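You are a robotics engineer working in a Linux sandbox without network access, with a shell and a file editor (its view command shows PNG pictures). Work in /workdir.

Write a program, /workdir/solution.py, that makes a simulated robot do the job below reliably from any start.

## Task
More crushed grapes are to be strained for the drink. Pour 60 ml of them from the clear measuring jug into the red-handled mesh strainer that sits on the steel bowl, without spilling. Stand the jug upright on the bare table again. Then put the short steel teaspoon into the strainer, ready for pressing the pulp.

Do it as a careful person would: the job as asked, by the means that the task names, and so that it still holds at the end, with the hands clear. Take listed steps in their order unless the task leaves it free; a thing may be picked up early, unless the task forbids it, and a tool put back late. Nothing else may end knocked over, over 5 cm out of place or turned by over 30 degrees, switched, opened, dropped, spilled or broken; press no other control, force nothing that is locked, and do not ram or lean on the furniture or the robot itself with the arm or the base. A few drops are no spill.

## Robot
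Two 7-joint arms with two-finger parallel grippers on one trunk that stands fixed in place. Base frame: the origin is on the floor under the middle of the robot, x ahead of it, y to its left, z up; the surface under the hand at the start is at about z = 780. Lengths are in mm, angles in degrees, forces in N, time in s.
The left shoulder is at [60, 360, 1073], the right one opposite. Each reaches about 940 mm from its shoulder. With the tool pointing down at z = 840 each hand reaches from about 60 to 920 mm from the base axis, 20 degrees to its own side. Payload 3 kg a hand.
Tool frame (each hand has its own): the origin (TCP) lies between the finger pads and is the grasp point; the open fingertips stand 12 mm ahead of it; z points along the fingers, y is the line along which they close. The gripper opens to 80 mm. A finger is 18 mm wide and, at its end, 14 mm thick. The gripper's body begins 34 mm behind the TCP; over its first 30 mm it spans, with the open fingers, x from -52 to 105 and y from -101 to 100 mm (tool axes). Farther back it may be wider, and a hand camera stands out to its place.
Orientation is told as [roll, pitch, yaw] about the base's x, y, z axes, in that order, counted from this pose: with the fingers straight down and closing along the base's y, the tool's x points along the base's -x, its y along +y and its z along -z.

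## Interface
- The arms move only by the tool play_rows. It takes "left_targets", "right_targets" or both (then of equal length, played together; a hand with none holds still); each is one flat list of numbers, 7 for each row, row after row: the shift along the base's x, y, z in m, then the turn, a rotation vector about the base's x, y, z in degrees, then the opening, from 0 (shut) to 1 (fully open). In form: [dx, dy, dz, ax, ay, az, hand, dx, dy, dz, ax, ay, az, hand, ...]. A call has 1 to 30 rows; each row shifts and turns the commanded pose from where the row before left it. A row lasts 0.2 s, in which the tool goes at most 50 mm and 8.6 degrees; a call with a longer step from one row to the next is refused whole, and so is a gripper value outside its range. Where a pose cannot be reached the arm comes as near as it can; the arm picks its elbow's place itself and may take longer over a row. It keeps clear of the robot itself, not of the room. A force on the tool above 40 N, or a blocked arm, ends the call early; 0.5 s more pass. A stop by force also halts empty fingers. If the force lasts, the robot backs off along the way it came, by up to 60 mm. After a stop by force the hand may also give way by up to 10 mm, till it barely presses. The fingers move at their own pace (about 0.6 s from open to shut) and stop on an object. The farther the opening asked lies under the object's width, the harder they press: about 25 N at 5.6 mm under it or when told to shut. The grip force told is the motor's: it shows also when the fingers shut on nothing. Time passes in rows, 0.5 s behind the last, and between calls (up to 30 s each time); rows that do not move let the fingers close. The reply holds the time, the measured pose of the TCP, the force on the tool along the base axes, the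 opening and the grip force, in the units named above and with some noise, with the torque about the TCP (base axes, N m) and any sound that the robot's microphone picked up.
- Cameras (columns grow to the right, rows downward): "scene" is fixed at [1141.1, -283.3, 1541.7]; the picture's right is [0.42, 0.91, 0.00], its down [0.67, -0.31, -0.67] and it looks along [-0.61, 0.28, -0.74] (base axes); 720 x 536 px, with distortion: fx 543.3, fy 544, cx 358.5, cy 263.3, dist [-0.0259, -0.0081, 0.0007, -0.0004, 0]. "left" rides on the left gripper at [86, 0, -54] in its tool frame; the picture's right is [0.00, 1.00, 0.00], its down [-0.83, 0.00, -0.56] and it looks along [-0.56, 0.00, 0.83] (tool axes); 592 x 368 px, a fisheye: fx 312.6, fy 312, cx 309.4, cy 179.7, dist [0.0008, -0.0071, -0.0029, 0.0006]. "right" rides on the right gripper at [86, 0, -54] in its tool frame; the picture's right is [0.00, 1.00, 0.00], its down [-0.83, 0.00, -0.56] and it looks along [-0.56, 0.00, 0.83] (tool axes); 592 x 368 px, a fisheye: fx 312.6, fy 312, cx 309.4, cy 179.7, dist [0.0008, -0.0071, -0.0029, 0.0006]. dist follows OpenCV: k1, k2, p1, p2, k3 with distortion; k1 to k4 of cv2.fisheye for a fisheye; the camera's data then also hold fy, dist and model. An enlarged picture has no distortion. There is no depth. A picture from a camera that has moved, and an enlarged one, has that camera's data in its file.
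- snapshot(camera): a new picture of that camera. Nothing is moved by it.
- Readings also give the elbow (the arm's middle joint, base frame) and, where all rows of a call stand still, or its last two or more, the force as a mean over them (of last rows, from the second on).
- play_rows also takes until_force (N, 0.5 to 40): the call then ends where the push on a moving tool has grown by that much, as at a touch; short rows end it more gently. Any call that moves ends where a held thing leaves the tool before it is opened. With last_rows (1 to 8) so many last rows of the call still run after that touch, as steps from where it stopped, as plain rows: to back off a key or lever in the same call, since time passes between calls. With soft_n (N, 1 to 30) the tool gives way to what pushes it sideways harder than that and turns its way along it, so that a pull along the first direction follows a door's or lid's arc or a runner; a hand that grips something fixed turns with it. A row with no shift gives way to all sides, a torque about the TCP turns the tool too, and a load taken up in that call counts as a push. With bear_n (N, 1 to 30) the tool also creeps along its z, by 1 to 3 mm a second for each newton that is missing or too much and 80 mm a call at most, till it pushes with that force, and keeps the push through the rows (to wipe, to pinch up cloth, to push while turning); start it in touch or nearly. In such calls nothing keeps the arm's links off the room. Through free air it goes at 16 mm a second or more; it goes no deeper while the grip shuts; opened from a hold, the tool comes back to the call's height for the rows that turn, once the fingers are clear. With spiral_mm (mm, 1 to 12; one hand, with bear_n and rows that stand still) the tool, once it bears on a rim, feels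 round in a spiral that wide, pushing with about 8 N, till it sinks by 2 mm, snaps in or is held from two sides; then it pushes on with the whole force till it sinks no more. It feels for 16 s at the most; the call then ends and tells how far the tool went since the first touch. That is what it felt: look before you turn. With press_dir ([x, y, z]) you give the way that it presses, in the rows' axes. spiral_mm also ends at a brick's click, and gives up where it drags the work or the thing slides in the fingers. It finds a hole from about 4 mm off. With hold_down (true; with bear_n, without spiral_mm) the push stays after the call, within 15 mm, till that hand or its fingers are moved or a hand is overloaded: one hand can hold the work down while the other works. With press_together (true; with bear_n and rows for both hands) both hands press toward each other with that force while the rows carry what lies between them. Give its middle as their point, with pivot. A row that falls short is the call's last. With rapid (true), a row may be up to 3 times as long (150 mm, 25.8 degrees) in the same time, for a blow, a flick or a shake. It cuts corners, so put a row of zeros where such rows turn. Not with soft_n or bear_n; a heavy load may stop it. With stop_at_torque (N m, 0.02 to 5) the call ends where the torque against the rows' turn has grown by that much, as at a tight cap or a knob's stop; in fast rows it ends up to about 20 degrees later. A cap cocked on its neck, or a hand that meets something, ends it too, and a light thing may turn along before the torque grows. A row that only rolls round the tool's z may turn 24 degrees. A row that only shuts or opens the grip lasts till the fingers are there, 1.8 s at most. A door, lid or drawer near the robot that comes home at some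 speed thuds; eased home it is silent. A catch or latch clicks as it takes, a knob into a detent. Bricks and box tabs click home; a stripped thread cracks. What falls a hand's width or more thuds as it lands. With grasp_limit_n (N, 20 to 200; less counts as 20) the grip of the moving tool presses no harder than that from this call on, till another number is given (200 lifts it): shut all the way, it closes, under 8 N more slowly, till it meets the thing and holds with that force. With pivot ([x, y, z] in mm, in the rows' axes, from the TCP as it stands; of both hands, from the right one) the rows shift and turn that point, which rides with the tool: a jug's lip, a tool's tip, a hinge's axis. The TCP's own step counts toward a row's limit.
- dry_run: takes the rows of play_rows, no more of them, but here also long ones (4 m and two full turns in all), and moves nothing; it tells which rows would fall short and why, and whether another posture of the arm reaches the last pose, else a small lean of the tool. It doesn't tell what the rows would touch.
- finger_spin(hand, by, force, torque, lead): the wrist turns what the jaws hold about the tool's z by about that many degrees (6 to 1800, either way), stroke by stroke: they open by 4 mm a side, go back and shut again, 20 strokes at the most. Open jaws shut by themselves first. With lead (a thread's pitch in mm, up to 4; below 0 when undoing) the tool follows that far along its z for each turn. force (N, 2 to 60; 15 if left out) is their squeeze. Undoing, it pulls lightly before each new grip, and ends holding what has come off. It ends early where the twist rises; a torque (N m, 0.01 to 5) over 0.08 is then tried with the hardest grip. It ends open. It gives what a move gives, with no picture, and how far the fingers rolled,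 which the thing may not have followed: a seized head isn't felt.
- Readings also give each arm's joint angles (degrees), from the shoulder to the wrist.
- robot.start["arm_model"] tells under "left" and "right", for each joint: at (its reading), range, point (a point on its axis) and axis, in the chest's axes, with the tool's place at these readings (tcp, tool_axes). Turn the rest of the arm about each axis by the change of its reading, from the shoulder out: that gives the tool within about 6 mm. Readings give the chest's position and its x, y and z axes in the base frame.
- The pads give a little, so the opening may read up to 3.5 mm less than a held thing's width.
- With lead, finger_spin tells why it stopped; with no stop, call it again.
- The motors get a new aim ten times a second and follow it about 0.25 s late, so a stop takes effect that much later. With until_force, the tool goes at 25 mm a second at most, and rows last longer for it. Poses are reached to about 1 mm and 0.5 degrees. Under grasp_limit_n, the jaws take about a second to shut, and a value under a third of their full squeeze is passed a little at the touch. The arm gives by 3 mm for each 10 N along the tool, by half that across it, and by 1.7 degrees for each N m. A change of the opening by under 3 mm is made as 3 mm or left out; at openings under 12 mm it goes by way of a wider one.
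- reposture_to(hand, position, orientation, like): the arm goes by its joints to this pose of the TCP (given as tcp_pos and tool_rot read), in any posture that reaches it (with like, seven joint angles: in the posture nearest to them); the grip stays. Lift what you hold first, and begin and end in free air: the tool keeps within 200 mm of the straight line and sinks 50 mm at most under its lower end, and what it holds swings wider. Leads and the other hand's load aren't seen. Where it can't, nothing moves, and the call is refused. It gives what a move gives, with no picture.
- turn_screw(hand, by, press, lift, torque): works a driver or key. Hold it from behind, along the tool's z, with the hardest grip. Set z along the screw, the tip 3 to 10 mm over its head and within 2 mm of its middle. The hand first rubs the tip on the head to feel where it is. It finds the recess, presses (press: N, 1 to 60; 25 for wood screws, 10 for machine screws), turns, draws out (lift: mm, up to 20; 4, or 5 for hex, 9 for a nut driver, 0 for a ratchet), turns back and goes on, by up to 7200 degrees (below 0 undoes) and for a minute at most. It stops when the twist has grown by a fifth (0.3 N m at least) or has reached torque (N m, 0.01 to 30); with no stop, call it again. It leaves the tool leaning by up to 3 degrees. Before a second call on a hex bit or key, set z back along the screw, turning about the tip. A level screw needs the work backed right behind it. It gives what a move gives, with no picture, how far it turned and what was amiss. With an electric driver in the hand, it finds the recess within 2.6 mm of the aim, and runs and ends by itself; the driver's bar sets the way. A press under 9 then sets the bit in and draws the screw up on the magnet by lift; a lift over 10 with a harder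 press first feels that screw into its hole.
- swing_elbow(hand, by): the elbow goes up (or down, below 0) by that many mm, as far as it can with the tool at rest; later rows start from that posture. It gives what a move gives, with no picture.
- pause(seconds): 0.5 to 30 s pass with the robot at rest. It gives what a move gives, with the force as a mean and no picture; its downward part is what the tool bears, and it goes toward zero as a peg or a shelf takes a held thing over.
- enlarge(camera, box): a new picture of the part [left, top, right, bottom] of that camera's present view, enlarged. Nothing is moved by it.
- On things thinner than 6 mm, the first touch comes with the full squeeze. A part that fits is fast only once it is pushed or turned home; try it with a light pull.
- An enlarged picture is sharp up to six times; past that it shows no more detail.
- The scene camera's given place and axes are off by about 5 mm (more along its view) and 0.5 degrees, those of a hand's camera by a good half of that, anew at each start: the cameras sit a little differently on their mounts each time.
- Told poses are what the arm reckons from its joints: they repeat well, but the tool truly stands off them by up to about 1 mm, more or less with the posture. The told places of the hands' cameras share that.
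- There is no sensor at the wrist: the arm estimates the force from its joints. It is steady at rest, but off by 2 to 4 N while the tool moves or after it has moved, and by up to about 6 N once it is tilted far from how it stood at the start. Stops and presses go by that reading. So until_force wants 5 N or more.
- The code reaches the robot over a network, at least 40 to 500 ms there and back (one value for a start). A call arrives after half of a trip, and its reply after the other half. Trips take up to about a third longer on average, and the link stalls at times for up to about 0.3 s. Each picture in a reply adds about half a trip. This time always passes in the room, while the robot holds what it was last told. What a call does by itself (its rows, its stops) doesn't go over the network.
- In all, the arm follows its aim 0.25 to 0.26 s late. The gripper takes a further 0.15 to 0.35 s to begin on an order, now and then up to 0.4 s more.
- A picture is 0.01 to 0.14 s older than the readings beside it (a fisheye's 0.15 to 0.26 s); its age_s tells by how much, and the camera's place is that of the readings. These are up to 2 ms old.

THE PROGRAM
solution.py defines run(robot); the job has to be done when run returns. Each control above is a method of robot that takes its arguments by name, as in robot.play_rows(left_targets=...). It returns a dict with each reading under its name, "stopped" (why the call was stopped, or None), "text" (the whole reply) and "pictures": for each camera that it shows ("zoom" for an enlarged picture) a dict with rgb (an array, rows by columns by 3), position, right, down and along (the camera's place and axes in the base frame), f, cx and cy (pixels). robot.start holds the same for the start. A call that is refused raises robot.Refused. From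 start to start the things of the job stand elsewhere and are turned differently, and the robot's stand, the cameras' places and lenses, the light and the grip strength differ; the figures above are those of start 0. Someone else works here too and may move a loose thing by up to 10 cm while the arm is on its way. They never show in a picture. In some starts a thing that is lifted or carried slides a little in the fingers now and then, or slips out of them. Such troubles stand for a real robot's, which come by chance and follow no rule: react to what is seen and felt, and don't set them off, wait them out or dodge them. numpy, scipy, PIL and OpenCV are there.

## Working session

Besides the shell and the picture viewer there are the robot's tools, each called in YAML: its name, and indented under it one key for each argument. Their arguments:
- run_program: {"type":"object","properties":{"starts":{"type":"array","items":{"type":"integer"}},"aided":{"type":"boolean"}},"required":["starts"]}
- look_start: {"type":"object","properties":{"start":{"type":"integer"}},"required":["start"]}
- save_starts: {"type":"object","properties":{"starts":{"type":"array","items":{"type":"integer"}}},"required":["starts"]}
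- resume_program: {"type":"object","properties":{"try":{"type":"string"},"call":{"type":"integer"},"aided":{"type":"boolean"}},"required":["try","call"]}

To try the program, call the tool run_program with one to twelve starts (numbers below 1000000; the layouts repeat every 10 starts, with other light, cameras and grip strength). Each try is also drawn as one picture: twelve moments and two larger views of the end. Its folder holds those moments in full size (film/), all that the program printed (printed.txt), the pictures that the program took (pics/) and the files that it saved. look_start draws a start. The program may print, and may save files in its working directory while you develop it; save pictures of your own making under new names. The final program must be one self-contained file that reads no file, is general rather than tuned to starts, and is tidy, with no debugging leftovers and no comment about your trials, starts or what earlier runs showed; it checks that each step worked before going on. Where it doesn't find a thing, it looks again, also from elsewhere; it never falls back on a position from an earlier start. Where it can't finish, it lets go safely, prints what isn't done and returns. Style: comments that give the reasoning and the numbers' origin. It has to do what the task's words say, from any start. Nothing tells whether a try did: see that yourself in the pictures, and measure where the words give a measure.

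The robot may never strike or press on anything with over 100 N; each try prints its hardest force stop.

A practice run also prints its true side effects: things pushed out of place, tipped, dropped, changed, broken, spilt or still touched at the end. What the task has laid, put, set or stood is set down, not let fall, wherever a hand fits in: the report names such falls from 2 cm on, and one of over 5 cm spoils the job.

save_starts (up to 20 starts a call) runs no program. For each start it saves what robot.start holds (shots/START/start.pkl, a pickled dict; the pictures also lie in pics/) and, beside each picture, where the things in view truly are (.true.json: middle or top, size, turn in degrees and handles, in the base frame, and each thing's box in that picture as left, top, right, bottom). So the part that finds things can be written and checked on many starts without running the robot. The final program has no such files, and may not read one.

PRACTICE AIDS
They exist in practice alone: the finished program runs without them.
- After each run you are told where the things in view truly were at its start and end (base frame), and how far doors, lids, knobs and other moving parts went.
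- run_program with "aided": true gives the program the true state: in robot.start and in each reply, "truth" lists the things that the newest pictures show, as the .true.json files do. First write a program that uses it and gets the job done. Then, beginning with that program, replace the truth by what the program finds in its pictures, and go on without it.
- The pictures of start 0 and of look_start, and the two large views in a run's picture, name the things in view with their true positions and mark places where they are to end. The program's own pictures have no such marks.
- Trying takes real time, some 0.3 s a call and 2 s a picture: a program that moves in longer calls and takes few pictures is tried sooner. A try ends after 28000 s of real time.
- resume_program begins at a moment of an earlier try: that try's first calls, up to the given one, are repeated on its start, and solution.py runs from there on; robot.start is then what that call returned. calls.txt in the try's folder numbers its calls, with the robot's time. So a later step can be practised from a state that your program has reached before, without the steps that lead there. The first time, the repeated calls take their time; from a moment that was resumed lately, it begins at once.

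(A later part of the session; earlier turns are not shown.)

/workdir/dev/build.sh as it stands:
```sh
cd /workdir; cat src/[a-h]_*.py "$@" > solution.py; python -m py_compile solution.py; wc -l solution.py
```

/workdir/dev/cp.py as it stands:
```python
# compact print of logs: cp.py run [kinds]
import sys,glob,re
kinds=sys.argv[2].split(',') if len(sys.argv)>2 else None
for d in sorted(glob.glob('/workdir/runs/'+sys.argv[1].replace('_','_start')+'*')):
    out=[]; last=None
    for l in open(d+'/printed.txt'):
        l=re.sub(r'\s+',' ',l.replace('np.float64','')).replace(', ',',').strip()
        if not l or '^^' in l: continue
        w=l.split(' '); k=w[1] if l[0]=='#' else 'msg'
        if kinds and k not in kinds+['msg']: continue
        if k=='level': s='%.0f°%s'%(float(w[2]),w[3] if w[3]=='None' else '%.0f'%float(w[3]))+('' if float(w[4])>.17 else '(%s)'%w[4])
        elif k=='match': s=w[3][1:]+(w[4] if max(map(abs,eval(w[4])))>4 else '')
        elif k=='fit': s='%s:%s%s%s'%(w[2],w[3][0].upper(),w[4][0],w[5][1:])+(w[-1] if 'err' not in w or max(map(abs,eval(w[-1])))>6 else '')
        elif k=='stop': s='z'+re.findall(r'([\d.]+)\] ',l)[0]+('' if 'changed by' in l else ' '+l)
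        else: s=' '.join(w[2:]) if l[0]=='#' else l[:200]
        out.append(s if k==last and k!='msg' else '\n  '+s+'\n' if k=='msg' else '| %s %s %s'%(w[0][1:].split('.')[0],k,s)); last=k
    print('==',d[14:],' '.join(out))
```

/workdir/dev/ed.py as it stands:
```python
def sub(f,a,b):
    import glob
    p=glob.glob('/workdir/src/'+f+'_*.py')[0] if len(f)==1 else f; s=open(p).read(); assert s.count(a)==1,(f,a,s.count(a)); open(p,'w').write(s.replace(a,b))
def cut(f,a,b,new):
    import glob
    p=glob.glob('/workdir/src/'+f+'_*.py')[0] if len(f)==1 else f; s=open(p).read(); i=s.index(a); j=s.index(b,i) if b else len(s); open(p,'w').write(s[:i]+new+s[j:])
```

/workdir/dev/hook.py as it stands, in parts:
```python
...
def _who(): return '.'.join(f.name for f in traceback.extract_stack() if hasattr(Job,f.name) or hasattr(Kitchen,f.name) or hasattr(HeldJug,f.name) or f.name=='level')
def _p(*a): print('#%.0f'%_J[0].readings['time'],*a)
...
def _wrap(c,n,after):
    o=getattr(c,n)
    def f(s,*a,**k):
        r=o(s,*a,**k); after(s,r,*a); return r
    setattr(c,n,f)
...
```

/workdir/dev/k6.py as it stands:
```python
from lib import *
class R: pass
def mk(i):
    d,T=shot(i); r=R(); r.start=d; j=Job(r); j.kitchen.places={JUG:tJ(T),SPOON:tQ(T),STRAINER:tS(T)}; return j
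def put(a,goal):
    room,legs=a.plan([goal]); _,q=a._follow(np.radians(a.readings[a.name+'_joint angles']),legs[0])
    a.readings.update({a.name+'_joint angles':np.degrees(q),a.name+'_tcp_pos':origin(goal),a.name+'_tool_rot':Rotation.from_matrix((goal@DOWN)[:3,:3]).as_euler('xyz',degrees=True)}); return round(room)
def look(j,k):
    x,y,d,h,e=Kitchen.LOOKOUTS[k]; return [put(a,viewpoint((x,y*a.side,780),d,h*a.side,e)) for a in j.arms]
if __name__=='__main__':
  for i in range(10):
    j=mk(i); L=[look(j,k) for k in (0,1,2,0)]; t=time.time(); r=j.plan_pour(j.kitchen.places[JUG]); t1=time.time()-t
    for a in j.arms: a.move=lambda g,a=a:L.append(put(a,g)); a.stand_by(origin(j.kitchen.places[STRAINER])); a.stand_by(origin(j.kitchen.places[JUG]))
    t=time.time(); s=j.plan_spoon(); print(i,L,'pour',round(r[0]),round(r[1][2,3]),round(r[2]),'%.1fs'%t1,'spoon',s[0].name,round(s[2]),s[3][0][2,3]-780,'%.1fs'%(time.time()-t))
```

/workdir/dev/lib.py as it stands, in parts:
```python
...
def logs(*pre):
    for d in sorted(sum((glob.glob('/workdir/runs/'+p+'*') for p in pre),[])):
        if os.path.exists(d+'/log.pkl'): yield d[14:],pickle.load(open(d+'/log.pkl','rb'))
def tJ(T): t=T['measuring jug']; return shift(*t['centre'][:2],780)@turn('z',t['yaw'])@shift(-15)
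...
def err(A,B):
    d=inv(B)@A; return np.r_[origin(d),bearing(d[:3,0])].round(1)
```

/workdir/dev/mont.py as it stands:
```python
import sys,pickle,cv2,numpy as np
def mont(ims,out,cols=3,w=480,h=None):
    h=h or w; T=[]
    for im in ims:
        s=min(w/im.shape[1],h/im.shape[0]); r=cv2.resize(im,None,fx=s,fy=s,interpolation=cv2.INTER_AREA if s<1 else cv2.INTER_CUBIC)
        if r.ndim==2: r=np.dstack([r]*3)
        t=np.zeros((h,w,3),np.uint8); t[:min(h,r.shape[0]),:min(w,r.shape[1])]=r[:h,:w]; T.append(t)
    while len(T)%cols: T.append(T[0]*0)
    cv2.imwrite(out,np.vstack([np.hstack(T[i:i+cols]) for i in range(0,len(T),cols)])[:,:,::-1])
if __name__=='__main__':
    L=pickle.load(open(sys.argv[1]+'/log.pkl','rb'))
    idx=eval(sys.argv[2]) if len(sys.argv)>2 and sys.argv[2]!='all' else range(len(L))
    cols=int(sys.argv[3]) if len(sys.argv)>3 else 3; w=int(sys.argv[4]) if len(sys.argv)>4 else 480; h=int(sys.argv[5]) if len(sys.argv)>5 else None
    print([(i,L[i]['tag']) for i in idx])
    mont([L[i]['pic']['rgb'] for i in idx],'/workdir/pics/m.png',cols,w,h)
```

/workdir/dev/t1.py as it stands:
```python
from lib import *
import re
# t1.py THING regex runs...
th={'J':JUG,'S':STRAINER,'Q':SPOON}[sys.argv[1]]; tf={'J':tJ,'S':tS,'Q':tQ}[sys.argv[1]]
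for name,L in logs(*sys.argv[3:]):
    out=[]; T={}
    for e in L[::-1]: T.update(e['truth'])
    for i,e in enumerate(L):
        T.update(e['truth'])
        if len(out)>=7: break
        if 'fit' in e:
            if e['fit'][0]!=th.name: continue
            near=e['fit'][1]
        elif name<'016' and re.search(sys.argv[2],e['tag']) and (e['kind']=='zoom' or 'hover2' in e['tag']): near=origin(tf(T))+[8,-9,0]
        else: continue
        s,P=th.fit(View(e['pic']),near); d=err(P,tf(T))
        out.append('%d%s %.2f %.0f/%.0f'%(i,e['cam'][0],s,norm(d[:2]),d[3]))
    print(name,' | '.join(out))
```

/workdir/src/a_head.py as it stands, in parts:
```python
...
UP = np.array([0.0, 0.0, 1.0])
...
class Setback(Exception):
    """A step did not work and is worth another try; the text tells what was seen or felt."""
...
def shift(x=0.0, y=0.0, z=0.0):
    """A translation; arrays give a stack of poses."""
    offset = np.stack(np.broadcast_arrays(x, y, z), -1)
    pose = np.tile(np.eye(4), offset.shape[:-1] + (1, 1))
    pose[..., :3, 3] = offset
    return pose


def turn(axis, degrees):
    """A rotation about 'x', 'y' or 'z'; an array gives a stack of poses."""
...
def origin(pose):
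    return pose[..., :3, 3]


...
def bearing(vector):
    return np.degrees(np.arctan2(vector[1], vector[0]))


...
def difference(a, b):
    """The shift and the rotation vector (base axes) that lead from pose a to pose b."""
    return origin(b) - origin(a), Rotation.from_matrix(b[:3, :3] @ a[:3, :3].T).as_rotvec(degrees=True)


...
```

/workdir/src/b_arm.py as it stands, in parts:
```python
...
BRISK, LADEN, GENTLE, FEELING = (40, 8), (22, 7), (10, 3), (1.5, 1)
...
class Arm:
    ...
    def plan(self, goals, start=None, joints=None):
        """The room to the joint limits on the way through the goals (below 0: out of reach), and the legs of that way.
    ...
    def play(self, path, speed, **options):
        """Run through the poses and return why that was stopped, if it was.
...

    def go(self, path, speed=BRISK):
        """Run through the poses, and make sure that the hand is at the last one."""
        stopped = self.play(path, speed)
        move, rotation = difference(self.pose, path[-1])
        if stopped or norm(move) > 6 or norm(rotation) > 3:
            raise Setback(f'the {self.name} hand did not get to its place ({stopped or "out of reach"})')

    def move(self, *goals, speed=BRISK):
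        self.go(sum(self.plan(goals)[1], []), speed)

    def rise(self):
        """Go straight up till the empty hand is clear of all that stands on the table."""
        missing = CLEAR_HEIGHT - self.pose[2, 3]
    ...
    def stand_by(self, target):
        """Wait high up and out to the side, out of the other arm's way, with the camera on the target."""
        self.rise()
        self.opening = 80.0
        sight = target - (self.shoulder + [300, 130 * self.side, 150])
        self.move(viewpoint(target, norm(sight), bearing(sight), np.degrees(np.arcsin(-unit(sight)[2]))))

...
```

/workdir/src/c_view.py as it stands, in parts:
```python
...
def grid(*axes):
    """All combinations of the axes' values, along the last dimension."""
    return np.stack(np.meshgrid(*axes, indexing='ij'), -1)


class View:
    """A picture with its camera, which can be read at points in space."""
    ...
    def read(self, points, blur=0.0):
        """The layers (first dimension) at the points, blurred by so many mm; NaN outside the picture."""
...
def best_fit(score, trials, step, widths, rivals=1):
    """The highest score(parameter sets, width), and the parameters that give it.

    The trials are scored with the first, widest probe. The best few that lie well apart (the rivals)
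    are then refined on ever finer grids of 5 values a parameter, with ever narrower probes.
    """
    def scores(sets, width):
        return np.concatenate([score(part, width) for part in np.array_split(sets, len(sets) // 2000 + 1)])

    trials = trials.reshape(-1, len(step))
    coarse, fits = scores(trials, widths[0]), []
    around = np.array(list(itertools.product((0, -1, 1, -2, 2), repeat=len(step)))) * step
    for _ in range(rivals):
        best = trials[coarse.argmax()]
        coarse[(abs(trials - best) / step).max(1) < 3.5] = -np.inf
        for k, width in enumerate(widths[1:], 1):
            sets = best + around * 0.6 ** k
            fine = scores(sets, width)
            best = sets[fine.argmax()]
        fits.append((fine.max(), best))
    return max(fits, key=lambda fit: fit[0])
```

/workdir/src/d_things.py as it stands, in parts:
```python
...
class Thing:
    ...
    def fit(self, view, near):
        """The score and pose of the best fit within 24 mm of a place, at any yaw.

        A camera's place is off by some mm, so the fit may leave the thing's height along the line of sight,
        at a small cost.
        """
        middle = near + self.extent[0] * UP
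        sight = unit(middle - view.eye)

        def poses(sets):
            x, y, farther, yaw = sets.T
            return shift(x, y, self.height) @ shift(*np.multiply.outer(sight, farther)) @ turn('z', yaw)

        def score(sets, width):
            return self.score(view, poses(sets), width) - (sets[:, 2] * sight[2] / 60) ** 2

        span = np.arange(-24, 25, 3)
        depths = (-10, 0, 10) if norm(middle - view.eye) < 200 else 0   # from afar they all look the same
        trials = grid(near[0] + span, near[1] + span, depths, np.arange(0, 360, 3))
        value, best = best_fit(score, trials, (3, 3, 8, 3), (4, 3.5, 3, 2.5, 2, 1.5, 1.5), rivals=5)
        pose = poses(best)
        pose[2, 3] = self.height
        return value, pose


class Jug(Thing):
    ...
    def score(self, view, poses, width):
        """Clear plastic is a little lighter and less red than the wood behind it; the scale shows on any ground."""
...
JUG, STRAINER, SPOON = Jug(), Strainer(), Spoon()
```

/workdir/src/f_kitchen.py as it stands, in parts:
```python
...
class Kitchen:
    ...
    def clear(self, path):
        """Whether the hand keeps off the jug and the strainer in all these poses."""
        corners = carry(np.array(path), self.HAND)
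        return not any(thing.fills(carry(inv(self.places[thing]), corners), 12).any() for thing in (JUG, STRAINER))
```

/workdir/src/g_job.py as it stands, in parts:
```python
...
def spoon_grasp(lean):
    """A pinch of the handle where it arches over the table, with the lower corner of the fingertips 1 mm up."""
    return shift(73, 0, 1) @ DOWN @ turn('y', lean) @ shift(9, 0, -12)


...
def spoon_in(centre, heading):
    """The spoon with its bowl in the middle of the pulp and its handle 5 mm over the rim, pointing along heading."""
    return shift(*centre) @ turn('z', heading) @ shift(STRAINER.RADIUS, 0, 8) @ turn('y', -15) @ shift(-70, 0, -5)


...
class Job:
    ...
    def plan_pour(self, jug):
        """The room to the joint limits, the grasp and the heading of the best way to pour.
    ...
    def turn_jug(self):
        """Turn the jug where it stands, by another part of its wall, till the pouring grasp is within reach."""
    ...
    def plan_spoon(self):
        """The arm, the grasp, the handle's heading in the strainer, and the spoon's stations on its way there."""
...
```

```bash
cd /workdir/dev && python - <<'E'
from ed import *
sub('d',"(4, 3.5, 3, 2.5, 2, 1.5, 1.5), rivals=5","(3, 2.5, 2, 2, 1.5, 1.5), rivals=8")
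E
sed -i 's/len(out)>=7/len(out)>=int(os.environ.get("N",7))/' t1.py; time (N=14 python t1.py J x 019_start124 019_start126 & python t1.py Q 'spoon hover' 014 019 >/tmp/s.txt; wait; cat /tmp/s.txt)
```

```text
019_start124 4l 0.53 3/0 | 6l 0.57 7/0 | 7l 0.48 8/-1 | 20l 0.51 5/0 | 21l 0.48 7/-0 | 25l 0.52 3/-0 | 26l 0.51 6/2 | 27l 0.50 7/-1 | 31l 0.52 3/0 | 32l 0.51 8/-3 | 33l 0.48 7/-0 | 94l 0.71 4/-1
019_start126 4l 0.67 5/0 | 6l 0.94 3/2 | 7l 0.84 3/1 | 12l 0.94 3/1 | 13l 0.84 3/1 | 26l 0.52 9/-0 | 27l 0.80 4/1 | 83l 0.50 7/0 | 84r 0.62 4/-1
014_start1 46l 0.77 2/-0 | 47l 0.78 1/-0
014_start16 47l 0.76 2/-0 | 48l 0.81 2/-0
014_start2 46r 0.78 3/-1 | 47r 0.70 4/-0
014_start3 48r 0.69 3/-0 | 49r 0.83 4/-0
014_start5 43r 0.78 2/-0 | 44r 0.81 1/-0
014_start8 56l 0.59 2/-0 | 57l 0.71 0/0
019_start118 7l 0.64 5/4 | 8r 0.78 9/-0 | 86l 0.63 6/-0 | 87l 0.59 1/0
019_start124 5r 0.65 8/0
019_start126 5r 0.70 6/-1 | 87l 0.77 3/-0 | 88l 0.82 2/-0
019_start129 5r 0.61 1/-0
real	1m14.035s
user	1m36.377s
sys	0m16.699s
```

```bash
cd /workdir/dev && cat > r11.py <<'E'
from lib import *
name,L=next(logs('019_start126'))
e=L[26]; v=View(e['pic']); near=e['fit'][1]; J=tJ(e['truth']); print(near,err(J,np.eye(4)),norm(near+75*UP-v.eye))
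span=np.arange(-24,25,3); T=grid(near[0]+span,near[1]+span,780,np.arange(0,360,3)).reshape(-1,4)
for w in (3,4):
    s=np.concatenate([JUG.score(v,shift(*S[:,:3].T)@turn('z',S[:,3]),w) for S in np.array_split(T,20)]); o=np.argsort(-s)[:5]; print(np.c_[T[o],s[o]].round(2))
E
python r11.py
```

```text
[380.562048  66.808704 780.      ] [383.1  67.5 780.   75. ] 248.34390011134545
[[389.56  63.81 780.    75.     0.45]
 [389.56  63.81 780.    78.     0.44]
 [389.56  63.81 780.    81.     0.42]
 [389.56  60.81 780.    78.     0.41]
 [389.56  60.81 780.    75.     0.4 ]]
[[389.56  60.81 780.    78.     0.43]
 [389.56  60.81 780.    75.     0.42]
 [389.56  63.81 780.    75.     0.42]
 [383.56  69.81 780.    75.     0.41]
 [389.56  63.81 780.    78.     0.4 ]]
```

```bash
cd /workdir/dev && python - <<'E'
from ed import *
sub('d',"rivals=8","rivals=10")
sub('d',"depths = (-10, 0, 10) if norm(middle - view.eye) < 200","depths = (-8, 0, 8) if norm(middle - view.eye) < 300")
sub('c',"max(1) < 3.5","max(1) < 1.5")
sub('c',"The best few that lie well apart","The best few that are no neighbours")
E
time (N=14 python t1.py J x 019_start124 019_start126 & python t1.py J 'jug hover' 014 019_start118 >/tmp/s.txt; wait; cat /tmp/s.txt)
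```

```text
019_start124 4l 0.53 3/0 | 6l 0.57 7/-0 | 7l 0.49 8/-1 | 20l 0.51 5/0 | 21l 0.48 7/-0 | 25l 0.52 3/0 | 26l 0.53 6/1 | 27l 0.50 7/-1 | 31l 0.53 3/0 | 32l 0.51 8/-3 | 33l 0.48 7/-1 | 94l 0.71 4/-1
019_start126 4l 0.67 5/0 | 6l 0.94 2/1 | 7l 0.84 3/1 | 12l 0.94 3/1 | 13l 0.84 3/1 | 26l 0.94 3/1 | 27l 0.80 4/1 | 83l 0.50 7/0 | 84r 0.62 4/-1
014_start1 13l 0.80 2/0 | 14l 0.68 2/-1
014_start16 13l 0.89 4/-0 | 14l 0.70 4/-1
014_start2 13l 0.77 4/0 | 14l 0.62 3/0
014_start3 13l 0.83 4/0 | 14l 0.65 4/-0
014_start5 13l 0.88 4/-2 | 14l 0.68 4/-2
014_start8 13l 0.81 4/1 | 14l 0.73 4/1
019_start118 6l 0.71 2/1 | 9l 0.61 5/1 | 10l 0.39 5/-2 | 12l 0.88 4/-2 | 13l 0.72 4/-2 | 26l 0.88 5/-1 | 27l 0.70 5/-2
real	1m32.891s
user	2m34.758s
sys	0m21.947s
```

```bash
cd /workdir && bash dev/build.sh dev/hook.py
```

```text
1137 solution.py
```

run_program:
  starts: [130,131,132,133,135,137]
  aided: true

```text
start 130: the program ran to its end; ended at 206 s after 129 calls; force stops 0; side effects: none; picture: runs/020_start130/film.png
truly, at the start (base frame, mm): measuring jug middle [516.0, 4.0, 852.0], turned -24.0 degrees; mesh strainer middle [793.0, 21.0, 830.0], turned -112.0 degrees; dark wooden table top [870.0, 0.0, 780.0], turned -90.0 degrees; teaspoon middle [565.0, -220.0, 784.0], turned 11.0 degrees; ice cube middle [714.0, -339.0, 792.0], turned -104.0 degrees; black grape middle [724.0, 340.0, 791.0], turned -83.0 degrees; ice cube middle [703.0, -367.0, 792.0], turned 148.0 degrees; black grape middle [715.0, 364.0, 790.0], turned -174.0 degrees; ice cube middle [740.0, -317.0, 792.0], turned 102.0 degrees; black grape middle [756.0, 335.0, 791.0], turned 39.0 degrees; black grape middle [710.0, 391.0, 791.0], turned 67.0 degrees; ice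 cube middle [716.0, -402.0, 792.0], turned 147.0 degrees; ice dish middle [745.0, -365.0, 798.0], turned -90.0 degrees; ice cube middle [756.0, -346.0, 792.0], turned 146.0 degrees; ice cube middle [745.0, -378.0, 792.0], turned 132.0 degrees; black grape middle [757.0, 368.0, 791.0], turned 119.0 degrees
truly, at the end (base frame, mm): measuring jug middle [519.0, 0.0, 852.0], turned -25.0 degrees; mesh strainer middle [792.0, 21.0, 830.0], turned -112.0 degrees; teaspoon middle [811.0, -7.0, 841.0], turned -170.0 degrees
truly, parts that move: right table drawer slides from 0 (shut) to 320 (open) mm: 0 at the start, 0 to 0 on the way, 0 at the end; left table drawer slides from 0 (shut) to 320 (open) mm: 0 at the start, 0 to 0 on the way, 0 at the end

start 131: the program ran to its end; ended at 254 s after 153 calls; force stops 0; side effects: none; picture: runs/020_start131/film.png
truly, at the start (base frame, mm): measuring jug middle [510.0, 398.0, 852.0], turned 161.0 degrees; mesh strainer middle [793.0, 121.0, 830.0], turned -112.0 degrees; teaspoon middle [436.0, -189.0, 784.0], turned -92.0 degrees; ice cube middle [714.0, -239.0, 792.0], turned -104.0 degrees; ice cube middle [740.0, -217.0, 792.0], turned 102.0 degrees; ice cube middle [703.0, -267.0, 792.0], turned 148.0 degrees; ice cube middle [756.0, -246.0, 792.0], turned 146.0 degrees; ice dish middle [745.0, -265.0, 798.0], turned -90.0 degrees; ice cube middle [745.0, -278.0, 792.0], turned 132.0 degrees; ice cube middle [716.0, -302.0, 792.0], turned 147.0 degrees; ice cube middle [790.0, -251.0, 792.0], turned 3.0 degrees; ice cube middle [751.0, -311.0, 792.0], turned -140.0 degrees; ice cube middle [783.0, -290.0, 792.0], turned -3.0 degrees; ribbed glass middle [890.0, -235.0,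 838.0], turned -90.0 degrees; black grape middle [724.0, 440.0, 791.0], turned -83.0 degrees; black grape middle [715.0, 464.0, 790.0], turned -174.0 degrees
truly, at the end (base frame, mm): measuring jug middle [512.0, 400.0, 852.0], turned 162.0 degrees; mesh strainer middle [792.0, 121.0, 830.0], turned -113.0 degrees; teaspoon middle [811.0, 94.0, 841.0], turned -169.0 degrees
truly, parts that move: kitchen scale tare button slides from 0 (shut) to 2 (open) mm: -0 at the start, -0 to -0 on the way, -0 at the end; left table drawer slides from 0 (shut) to 320 (open) mm: 0 at the start, 0 to 0 on the way, 0 at the end; right table drawer slides from 0 (shut) to 320 (open) mm: 0 at the start, 0 to 0 on the way, 0 at the end

start 132: the program ran to its end; ended at 226 s after 128 calls; force stops 0; side effects: none; picture: runs/020_start132/film.png
truly, at the start (base frame, mm): measuring jug middle [473.0, 144.0, 852.0], turned -142.0 degrees; mesh strainer middle [743.0, 71.0, 830.0], turned -112.0 degrees; dark wooden table top [820.0, 50.0, 780.0], turned -90.0 degrees; teaspoon middle [384.0, -347.0, 784.0], turned -109.0 degrees; ice cube middle [664.0, -288.0, 792.0], turned -104.0 degrees; ice cube middle [690.0, -267.0, 792.0], turned 102.0 degrees; ice cube middle [653.0, -317.0, 792.0], turned 148.0 degrees; ice cube middle [706.0, -296.0, 792.0], turned 146.0 degrees; ice dish middle [695.0, -315.0, 798.0], turned -90.0 degrees; ice cube middle [695.0, -328.0, 792.0], turned 132.0 degrees; black grape middle [674.0, 390.0, 791.0], turned -83.0 degrees; ice cube middle [666.0, -352.0, 792.0], turned 147.0 degrees; ice cube middle [740.0, -301.0, 792.0], turned 3.0 degrees; ribbed glass middle [840.0, -285.0, 838.0], turned -90.0 degrees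; black grape middle [665.0, 414.0, 790.0], turned -174.0 degrees; ice cube middle [701.0, -361.0, 792.0], turned -140.0 degrees
truly, at the end (base frame, mm): measuring jug middle [474.0, 143.0, 852.0], turned -143.0 degrees; mesh strainer middle [742.0, 71.0, 830.0], turned -112.0 degrees; teaspoon middle [756.0, 43.0, 841.0], turned -166.0 degrees
truly, parts that move: left table drawer slides from 0 (shut) to 320 (open) mm: 0 at the start, 0 to 0 on the way, 0 at the end; right table drawer slides from 0 (shut) to 320 (open) mm: 0 at the start, 0 to 0 on the way, 0 at the end

start 133: the program ran to its end; ended at 184 s after 134 calls; force stops 0; side effects: none; picture: runs/020_start133/film.png
truly, at the start (base frame, mm): measuring jug middle [486.0, 443.0, 852.0], turned 144.0 degrees; mesh strainer middle [743.0, 121.0, 830.0], turned -112.0 degrees; dark wooden table top [820.0, 100.0, 780.0], turned -90.0 degrees; teaspoon middle [461.0, -33.0, 784.0], turned -88.0 degrees; black grape middle [674.0, 440.0, 791.0], turned -83.0 degrees; black grape middle [665.0, 464.0, 790.0], turned -174.0 degrees; black grape middle [660.0, 491.0, 791.0], turned 67.0 degrees; black grape middle [706.0, 436.0, 791.0], turned 39.0 degrees; black grape middle [707.0, 469.0, 791.0], turned 119.0 degrees; black grape middle [678.0, 507.0, 790.0], turned 144.0 degrees; grape dish middle [710.0, 475.0, 798.0], turned -90.0 degrees; ice cube middle [664.0, -238.0, 792.0], turned -104.0 degrees; ice cube middle [653.0, -267.0, 792.0], turned 148.0 degrees; ice cube middle [690.0, -217.0, 792.0], turned 102.0 degrees; black grape middle [705.0, 495.0, 790.0], turned -19.0 degrees; black grape middle [744.0, 431.0, 791.0], turned -145.0 degrees
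truly, at the end (base frame, mm): measuring jug middle [486.0, 443.0, 852.0], turned 144.0 degrees; mesh strainer middle [742.0, 121.0, 830.0], turned -112.0 degrees; dark wooden table top [820.0, 100.0, 780.0], turned -90.0 degrees; teaspoon middle [760.0, 92.0, 841.0], turned -170.0 degrees
truly, parts that move: kitchen scale tare button slides from 0 (shut) to 2 (open) mm: -0 at the start, -0 to -0 on the way, -0 at the end; left table drawer slides from 0 (shut) to 320 (open) mm: 0 at the start, 0 to 0 on the way, 0 at the end; right table drawer slides from 0 (shut) to 320 (open) mm: 0 at the start, 0 to 0 on the way, 0 at the end

start 135: the program ran to its end; ended at 179 s after 132 calls; force stops 0; side effects: none; picture: runs/020_start135/film.png
truly, at the start (base frame, mm): measuring jug middle [486.0, 173.0, 852.0], turned 11.0 degrees; mesh strainer middle [743.0, 71.0, 830.0], turned -112.0 degrees; dark wooden table top [820.0, 50.0, 780.0], turned -90.0 degrees; teaspoon middle [512.0, -159.0, 784.0], turned -9.0 degrees; ice cube middle [664.0, -289.0, 792.0], turned -104.0 degrees; ice cube middle [653.0, -317.0, 792.0], turned 148.0 degrees; ice cube middle [690.0, -267.0, 792.0], turned 102.0 degrees; ice cube middle [666.0, -352.0, 792.0], turned 147.0 degrees; ice cube middle [706.0, -296.0, 792.0], turned 146.0 degrees; ice dish middle [695.0, -315.0, 798.0], turned -90.0 degrees; ice cube middle [695.0, -328.0, 792.0], turned 132.0 degrees; ice cube middle [701.0, -361.0, 792.0], turned -140.0 degrees; ice cube middle [740.0, -301.0, 792.0], turned 3.0 degrees; ice cube middle [733.0, -340.0, 792.0], turned -3.0 degrees; black grape middle [674.0, 390.0, 791.0], turned -83.0 degrees; black grape middle [706.0, 385.0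, 791.0], turned 39.0 degrees
truly, at the end (base frame, mm): measuring jug middle [489.0, 171.0, 852.0], turned 11.0 degrees; mesh strainer middle [742.0, 71.0, 830.0], turned -112.0 degrees; teaspoon middle [761.0, 42.0, 841.0], turned -166.0 degrees
truly, parts that move: left table drawer slides from 0 (shut) to 320 (open) mm: 0 at the start, 0 to 0 on the way, 0 at the end; right table drawer slides from 0 (shut) to 320 (open) mm: 0 at the start, 0 to 0 on the way, 0 at the end

start 137: the program ran to its end; ended at 212 s after 129 calls; force stops 0; side effects: none; picture: runs/020_start137/film.png
truly, at the start (base frame, mm): measuring jug middle [398.0, 407.0, 852.0], turned 153.0 degrees; mesh strainer middle [693.0, 71.0, 830.0], turned -112.0 degrees; dark wooden table top [770.0, 50.0, 780.0], turned -90.0 degrees; teaspoon middle [423.0, -240.0, 784.0], turned 103.0 degrees; ice cube middle [614.0, -289.0, 792.0], turned -104.0 degrees; ice cube middle [640.0, -267.0, 792.0], turned 102.0 degrees; ice cube middle [603.0, -317.0, 792.0], turned 148.0 degrees; ice cube middle [656.0, -296.0, 792.0], turned 146.0 degrees; ice dish middle [645.0, -315.0, 798.0], turned -90.0 degrees; ice cube middle [645.0, -328.0, 792.0], turned 132.0 degrees; ice cube middle [616.0, -352.0, 792.0], turned 147.0 degrees; ice cube middle [690.0, -301.0, 792.0], turned 3.0 degrees; ice cube middle [651.0, -361.0, 792.0], turned -140.0 degrees; ice cube middle [683.0, -340.0, 792.0], turned -3.0 degrees; ribbed glass middle [790.0, -285.0, 838.0], turned -90.0 degrees; black grape middle [624.0, 390.0, 791.0], turned -83.0 degrees
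truly, at the end (base frame, mm): measuring jug middle [399.0, 408.0, 852.0], turned 153.0 degrees; mesh strainer middle [692.0, 71.0, 830.0], turned -112.0 degrees; teaspoon middle [710.0, 39.0, 841.0], turned -165.0 degrees
truly, parts that move: kitchen scale tare button slides from 0 (shut) to 2 (open) mm: -0 at the start, -0 to -0 on the way, -0 at the end
```

```bash
cd /workdir && python - <<'E'
s=open('dev/cp.py').read()
s=s.replace("        if k=='level': s=","        if k=='match' and float(w[3])>.55 and max(map(abs,eval(w[4])))<8: continue\n        if k=='level' and float(w[2])<80 and last=='level' and w[3]!='None' and float(w[3])<30 and float(w[4])>.12: continue\n        if k=='level': s=").replace(">.17",">.12")
open('dev/cp.py','w').write(s)
E
python dev/cp.py 020
```

```text
== 020_start130 | 4 fit 3:Sr.68 4:Jr.72 5:Tr.59 6:Tl.80[0,8,0] | 4 plan_pour room 8 z 117 heading 85 | 19 fit 7:Jl.75 8:Jl.66 12:Sr.85 14:Sr.82 15:Sr.46[-1,-1,-153] | 57 gauge [849.4 -2.8 849.4] | 56 level 60°30 72°30 80°29 82°29 84°30 86°29 88°29 90°44 90°53 90°58 90°66 90°71 90°74 91°79 91°82 91°85 92°89 72°92 72°91 72°91 
  Poured 62 ml.
 | 113 bare [0. 0. 0.] | 124 stop z900.1 z900.2 | 139 fit 59:Jl.67 | 139 plan_spoon right -171 | 151 fit 60:Tr.85 61:Tr.72 | 159 stop z794.7 | 176 spoon slide [-3.2 0. 0. ] 5.7 | 176 fit 63:Sl.83[8,-8,4] 
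  Setback: the right hand did not get to its place (out of reach).
 | 201 fit 64:Ss.74[-8,-4,3] | 201 neck 64 scene 0.79 
  Done.
 | 206 real 1081 pics 65
== 020_start131 | 5 fit 3:Sl.67[8,1,3] 4:Jl.87 5:Tr.70 | 5 plan_pour room 8 z 117 heading 92 | 21 fit 6:Jl.85 7:Jl.68 11:Sr.83 13:Sr.81 14:Sr.58[1,-1,-142] | 60 gauge [849.1 99.3 851. ] | 60 level 60°27 82°26 84°30 86°37 86°44 86°49 86°55 86°60 86°64 86°69 86°72 86°75 86°79 86°82 86°84 66°87 66°87 66°87 
  Poured 60 ml.
 | 108 bare [0. 0. 0.] | 123 stop z898.7 z898.5 | 138 fit 56:Jl.40 57:Jr.65[2,-7,1] | 138 plan_spoon left 192 | 152 fit 58:Tl.76 59:Tl.79 | 160 stop z795.1 z837.8 #167 stop lay_spoon.go.go stopped in row 5 (left hand): the held thing left the tool; the comman [433.9,-211.7,837.8] [0.6,1.3,-0.9] 0.0 
  Setback: the left hand did not get to its place (stopped in row 5 (left hand): the held thing left the tool; the commanded pose is now the measured one).
 | 181 fit 60:Ss.81[-6,-15,3] | 181 neck 60 scene 0.12 | 187 fit 61:Sl.54 | 187 neck 61 left 0.07 | 195 fit 65:Tr.70 | 195 plan_spoon left 192 | 206 fit 66:Tl.76 67:Tl.80 | 214 stop z795.0 | 227 spoon slide [-4.1 0. 0. ] 6.1 | 227 fit 69:Sr.31[14,21,51] 70:Ss.81[-6,-16,3] 71:Ss.78[-5,-18,4] | 249 neck 71 scene 0.86 
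  Done.
 | 254 real 1095 pics 72
== 020_start132 | 4 fit 3:Sl.65[10,-5,3] 4:Jl.63 5:Tr.69 | 4 plan_pour room 8 z 117 heading 87 | 18 fit 6:Jl.77 7:Jl.60 11:Sr.82 13:Sr.74 14:Sr.49[2,-4,-151] | 56 gauge [793. 44.3 853.6] | 56 level 60°27 82°27 84°26 86°27 88°34 88°43 88°52 88°58 88°65 88°69 88°73 88°77 88°80 89°82 69°87 69°87 69°87 
  Poured 60 ml.
 | 112 bare [0. 0. 0.] | 124 stop z899.0 z899.1 | 137 fit 56:Jl.86 | 137 plan_spoon right -166 
  Setback: the right hand did not get to its place (out of reach).
 | 159 plan_spoon right -166 | 169 fit 57:Tr.75 58:Tr.63 | 178 stop z794.9 | 199 spoon slide [-4.4 0. 0. ] 6.1 | 199 fit 60:Sl.77[3,-8,4] 61:Ss.67 | 220 neck 61 scene 0.68 
  Done.
 | 226 real 1093 pics 62
== 020_start133 | 3 fit 3:Sl.69[8,-4,3] 4:Jl.90 5:Tl.56 6:Tr.73[5,-10,1] | 3 plan_pour room 8 z 117 heading 91 | 20 fit 7:Jl.88 8:Jl.75 12:Sr.82[6,9,-3] 14:Sr.80 15:Sr.47[6,3,-145] | 56 gauge [792.6 97. 848.8] | 56 level 60°26 82°26 84°27 86°27 88°26 90°26 92°35 92°44 92°52 92°56 92°61 92°67 92°70 92°73 92°75 93°77 93°80 94°82 74°85 74°86 74°85 
  Poured 59 ml.
 | 104 bare [0. 0. 0.] | 117 stop z898.2 z897.9 | 130 fit 63:Jl.57 | 130 plan_spoon left 190 | 140 fit 64:Tl.79 65:Tl.83 | 148 stop z794.8 | 161 spoon slide [-4.5 0. 0. ] 5.9 | 161 fit 67:Sr.81[6,7,-3] 68:Ss.72 | 179 neck 68 scene 0.85 
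  Done.
 | 184 real 946 pics 69
== 020_start135 | 4 fit 3:Sl.54[11,-2,4] 4:Jl.56 5:Tr.72 | 4 plan_pour room 8 z 117 heading 87 | 16 fit 6:Jl.85 7:Jl.74 11:Sr.79[-1,8,-2] 13:Sr.79 14:Sr.44[-1,1,-151] | 51 gauge [797.3 44. 849.1] | 51 level 60°27 82°32 82°35 82°39 82°42 82°45 82°49 82°53 82°55 83°57 83°60 83°63 83°65 84°68 84°70 84°74 84°74 85°77 85°80 85°82 65°85 65°85 65°85 
  Poured 57 ml.
 | 94 bare [0. 0. 0.] | 106 stop z896.8 z896.8 | 120 fit 59:Jl.71 | 120 plan_spoon right -166 | 131 fit 60:Tr.86 61:Tr.85 | 139 stop z794.5 | 156 spoon slide [-4.6 0. 0. ] 6.5 | 156 fit 63:Sl.78[10,-7,4] 64:Ss.75 | 174 neck 64 scene 0.86 
  Done.
 | 179 real 1017 pics 65
== 020_start137 | 4 fit 3:Sl.71[10,-5,4] 4:Jl.90 5:Tr.57[0,7,-1] 6:Tl.69 | 4 plan_pour room 8 z 117 heading 86 | 21 fit 7:Jl.86 8:Jl.79 12:Sr.84[0,10,-3] 14:Sr.81 15:Sr.56[1,2,-148] | 62 gauge [746.1 44.8 849.1] | 61 level 60°28 82°28 84°34 84°39 84°44 84°48 84°53 84°56 84°60 85°64 85°67 85°70 86°74 86°77 87°79 88°82 89°85 69°88 69°88 69°88 
  Poured 59 ml.
 | 121 bare [0. 0. 0.] | 137 stop z897.2 z897.2 | 151 fit 58:Jl.49 | 151 plan_spoon right -164 | 163 fit 59:Tr.67 60:Tr.79 | 172 stop z794.6 | 186 spoon slide [-4. 0. 0.] 5.8 | 186 fit 62:Sl.84[7,-8,4] 63:Ss.77[-8,5,2] | 206 neck 63 scene 0.74 
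  Done.
 | 211 real 1155 pics 64
```

```bash
cd /workdir && awk '$2>170 && $2<202' runs/020_start130/calls.txt | tr '\n' ';'; echo; awk '$2>128 && $2<170' runs/020_start132/calls.txt | tr '\n' ';'; ls runs/020_start132/ runs/020_start132/film | tr '\n' ' '; cat > dev/x2.py <<'E'

def run(robot):
    for k,v in robot.start.items():
        if k.startswith('right') and ('pos' in k or 'rot' in k or 'joint' in k or 'elbow' in k): print(k,v)
    print(robot.start['text'][:500]); print(robot.start['arm_model']['right']['range'])
E
bash dev/build.sh dev/x2.py
```

```text
115 175.6 s play_rows;116 175.9 s snapshot;117 176.4 s enlarge;118 182.3 s play_rows;119 185.3 s play_rows;120 187.5 s play_rows;121 189.8 s play_rows;122 190.9 s play_rows;123 196.6 s play_rows;124 198.6 s play_rows;125 199.6 s play_rows;126 200.6 s play_rows;127 200.9 s enlarge;
94 128.9 s play_rows;95 130.2 s play_rows;96 132.6 s play_rows;97 134.5 s play_rows;98 136.9 s play_rows;99 137.2 s enlarge;100 143.6 s play_rows;101 149.3 s play_rows;102 153.7 s play_rows;103 158.2 s play_rows;104 159.4 s play_rows;105 161.9 s play_rows;106 167.2 s play_rows;107 169.2 s play_rows;108 169.5 s enlarge;runs/020_start132/: calls.txt film film.png log.pkl pics printed.txt solution.py  runs/020_start132/film: 00_0s.png 01_12s.png 02_25s.png 03_50s.png 04_69s.png 05_85s.png 06_96s.png 07_119s.png 08_149s.png 09_178s.png 10_199s.png 11_226s.png 1087 solution.py
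```

```bash
cd /workdir/dev && cat > k8.py <<'E'
from k6 import *
for i in range(10):
    j=mk(i); look(j,0)
    for a,t in zip(j.arms,(JUG,STRAINER)): a.move=lambda g,a=a:put(a,g); a.stand_by(origin(j.kitchen.places[JUG]))
    a,g,h,st=j.plan_spoon(); Q=j.kitchen.places[SPOON]; c=origin(j.kitchen.places[STRAINER]); o=[]
    for P in [shift(z=220)@Q,Q,*st,spoon_in(c,h),shift(z=125)@spoon_in(c,h)]:
        n=len(a.plan([P@g])[1][0]); r=put(a,P@g); o.append((r,n,round(a.readings[a.name+'_joint angles'][6])))
    print(i,a.name,round(h),o)
print(np.degrees(a.low),np.degrees(a.high))
E
python k8.py
```

```text
0 right -171 [(32, 5, 2), (63, 3, 1), (63, 2, 1), (45, 10, -161), (36, 4, -157), (32, 1, -157), (27, 2, -159)]
1 left 192 [(38, 9, -24), (42, 3, -19), (47, 2, -22), (58, 5, -111), (44, 4, -136), (40, 1, -135), (45, 2, -137)]
2 right -166 [(7, 12, -222), (4, 3, -224), (3, 2, -226), (9, 4, -121), (-1, 4, -133), (-1, 1, -132), (-1, 2, -133)]
3 left 191 [(40, 7, -29), (61, 3, -20), (66, 2, -25), (45, 5, -118), (54, 4, -135), (51, 1, -134), (56, 2, -136)]
4 left 187 [(31, 10, -107), (45, 3, -98), (51, 2, -102), (58, 3, -119), (54, 4, -141), (50, 1, -140), (55, 2, -141)]
5 right -166 [(29, 7, 24), (53, 3, 19), (53, 2, 21), (39, 11, -158), (44, 4, -156), (40, 1, -155), (45, 2, -156)]
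6 right -164 [(20, 7, -132), (17, 3, -125), (17, 2, -126), (24, 2, -177), (46, 4, -173), (50, 1, -173), (56, 2, -170)]
7 right -164 [(23, 4, -59), (20, 3, -38), (20, 2, -51), (20, 6, -171), (46, 4, -164), (52, 1, -163), (57, 2, -162)]
8 left 201 [(36, 8, 75), (34, 3, 57), (34, 2, 67), (30, 13, -116), (42, 4, -121), (56, 1, -120), (61, 2, -123)]
9 left 187 [(30, 9, -115), (50, 3, -103), (55, 2, -108), (60, 3, -119), (54, 4, -141), (50, 1, -140), (55, 2, -141)]
[-164.  -99. -164.    6. -164.  -33. -229.] [164.  99. 164. 174. 164. 179. 139.]
```

View /workdir/runs/020_start132/film.png

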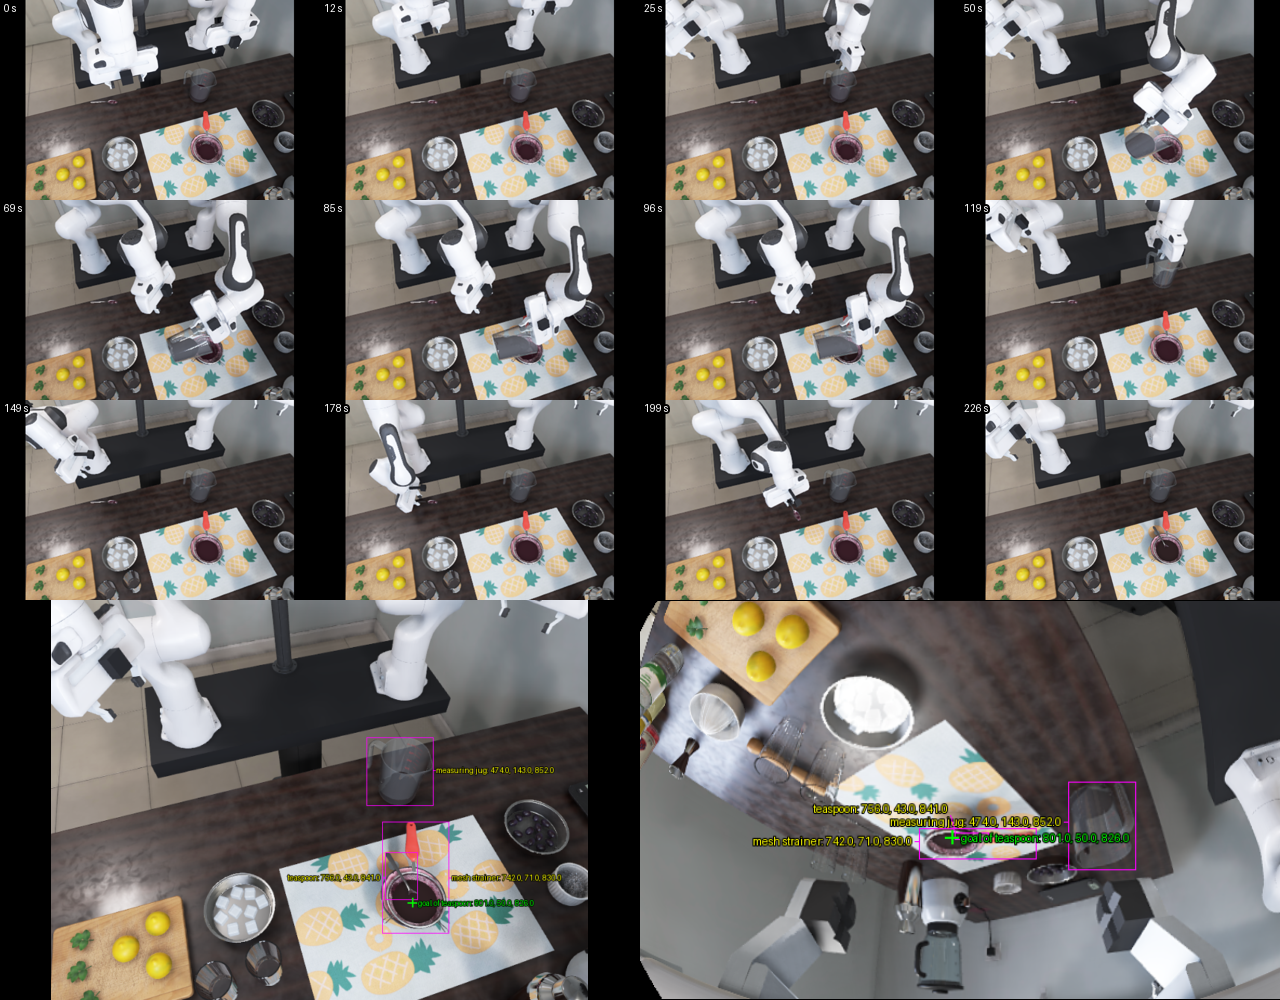

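```bash
cd /workdir/dev && python - <<'E'
from ed import *
cut('b',"    def go(self","    def move(self",'''    def go(self, path, speed=BRISK):
        """Run through the poses, and make sure that the hand is at the last one; near a joint's limit it lags."""
        for part in (path, path[-1:], path[-1:]):
            stopped = self.play(part, speed)
            mm, degrees = map(norm, difference(self.pose, path[-1]))
            if stopped or mm > 40 or degrees > 30:
                break
            if mm < 6 and degrees < 3:
                return
        raise Setback(f'the {self.name} hand did not get to its place ({stopped or "out of reach"})')

''')
sub('g',"shift(-70, 0, -5)","shift(-72, 0, -5)")
sub('hook.py',"_CL=[];","""def _short(s,r,path,*a):
    m,d=map(norm,difference(s.pose,path[-1]))
    if not r and (m>4 or d>2): _p('short',_who(),s.name,round(m),round(d),np.round(s.readings[s.name+'_joint angles']).astype(int).tolist())
_wrap(Arm,'play',_short)
_CL=[];""")
E
cat > k9.py <<'E'
from k6 import *
rng=np.random.default_rng(int(sys.argv[1])); R=[]
for n in range(60):
    i=rng.integers(10); j=mk(i); look(j,0); S=origin(j.kitchen.places[STRAINER]); K=j.kitchen.places
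    if sys.argv[2]=='J':
        K[JUG]=shift(S[0]-rng.uniform(230,380),rng.uniform(-100,530),780)@turn('z',rng.uniform(-180,180)); r=j.plan_pour(K[JUG])[0]; R.append(r)
        if r<3:
            def tk(a,g): raise StopIteration(a.name)
            j.take_jug=tk
            try: j.turn_jug()
            except Exception as e: print(i,err(K[JUG],np.eye(4)),round(r),e)
        continue
    for a in j.arms: a.move=lambda g,a=a:put(a,g); a.stand_by(origin(K[JUG]))
    while 1:
        Q=shift(S[0]-rng.uniform(220,420),rng.uniform(-420,250),780)@turn('z',rng.uniform(-180,180))@shift(-45)
        if norm(origin(Q@shift(45)-K[JUG]))>190: break
    K[SPOON]=Q; t=time.time()
    try:
        a,g,h,st=j.plan_spoon(); r=a.plan(list(np.array([shift(z=130)@Q,Q,*st,spoon_in(S,h)])@g))[0]
    except Impasse: r=-9
    R.append(r)
    if r<12: print(i,err(Q,np.eye(4)),round(r),a.name,'%.0fs'%(time.time()-t))
print(np.percentile(R,[0,5,10,25,50]).round())
E
timeout 550 python k9.py 1 Q & timeout 550 python k9.py 2 J > /tmp/s.txt; wait; cat /tmp/s.txt
```

```text
9 [594.6 -26.3 780.  126.9] -9 right 1s
2 [ 542.1 -384.6  780.  -150.5] -9 right 1s
7 [ 538.5 -386.   780.  -156.4] 3 right 1s
2 [ 451.6 -337.3  780.  -120.2] 9 right 2s
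[-9.  9. 16. 21. 25.]
[4. 7. 8. 8. 8.]
```

```bash
cd /workdir/dev && cat > k10.py <<'E'
from k6 import *
for i,x,y,yaw in ((9,594.6,-26.3,126.9),(2,542,-384.6,-150.5),(7,538.5,-386,-156.4),(2,398.7,-304.5,-109)):
    j=mk(i); look(j,0); K=j.kitchen.places; S=origin(K[STRAINER])
    for a in j.arms: a.move=lambda g,a=a:put(a,g); a.stand_by(origin(K[JUG]))
    Q=shift(x,y,780)@turn('z',yaw); away=(origin(Q)-S)*[1,1,0]; away*=min(1,260/norm(away)); o=[]
    for a in j.arms:
        for lean in (5,20,30,40):
            g=spoon_grasp(lean); h=bearing(a.shoulder-S)+30*a.side; G=spoon_in(S,h); ab=shift(z=885-G[2,3])@G
            st=list(np.array([shift(z=130)@Q,Q,shift(z=105)@Q,shift(*away)@ab,ab,G])@g); r,legs=a.plan(st)
            o.append('%s%d %d/%d%s'%(a.name[0],lean,a.plan(st[:3])[0],r,'' if j.kitchen.clear(sum(legs[1:-1],[])) else 'X'))
    print(i,o)
E
python k10.py
```

```text
9 ['l5 21/21', 'l20 9/9X', 'l30 23/23X', 'l40 32/32', 'r5 30/-1', 'r20 30/30X', 'r30 31/31X', 'r40 31/31']
2 ['l5 -1/-1', 'l20 -1/-1', 'l30 -1/-1', 'l40 -1/-1', 'r5 24/-1', 'r20 17/16', 'r30 16/16', 'r40 16/16']
7 ['l5 -1/-1', 'l20 -1/-1', 'l30 -1/-1', 'l40 -1/-1', 'r5 24/-1', 'r20 17/15', 'r30 13/14', 'r40 13/13']
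2 ['l5 18/18', 'l20 -1/-1', 'l30 -1/-1', 'l40 -1/-1', 'r5 8/-1', 'r20 5/3', 'r30 2/4', 'r40 5/5']
```

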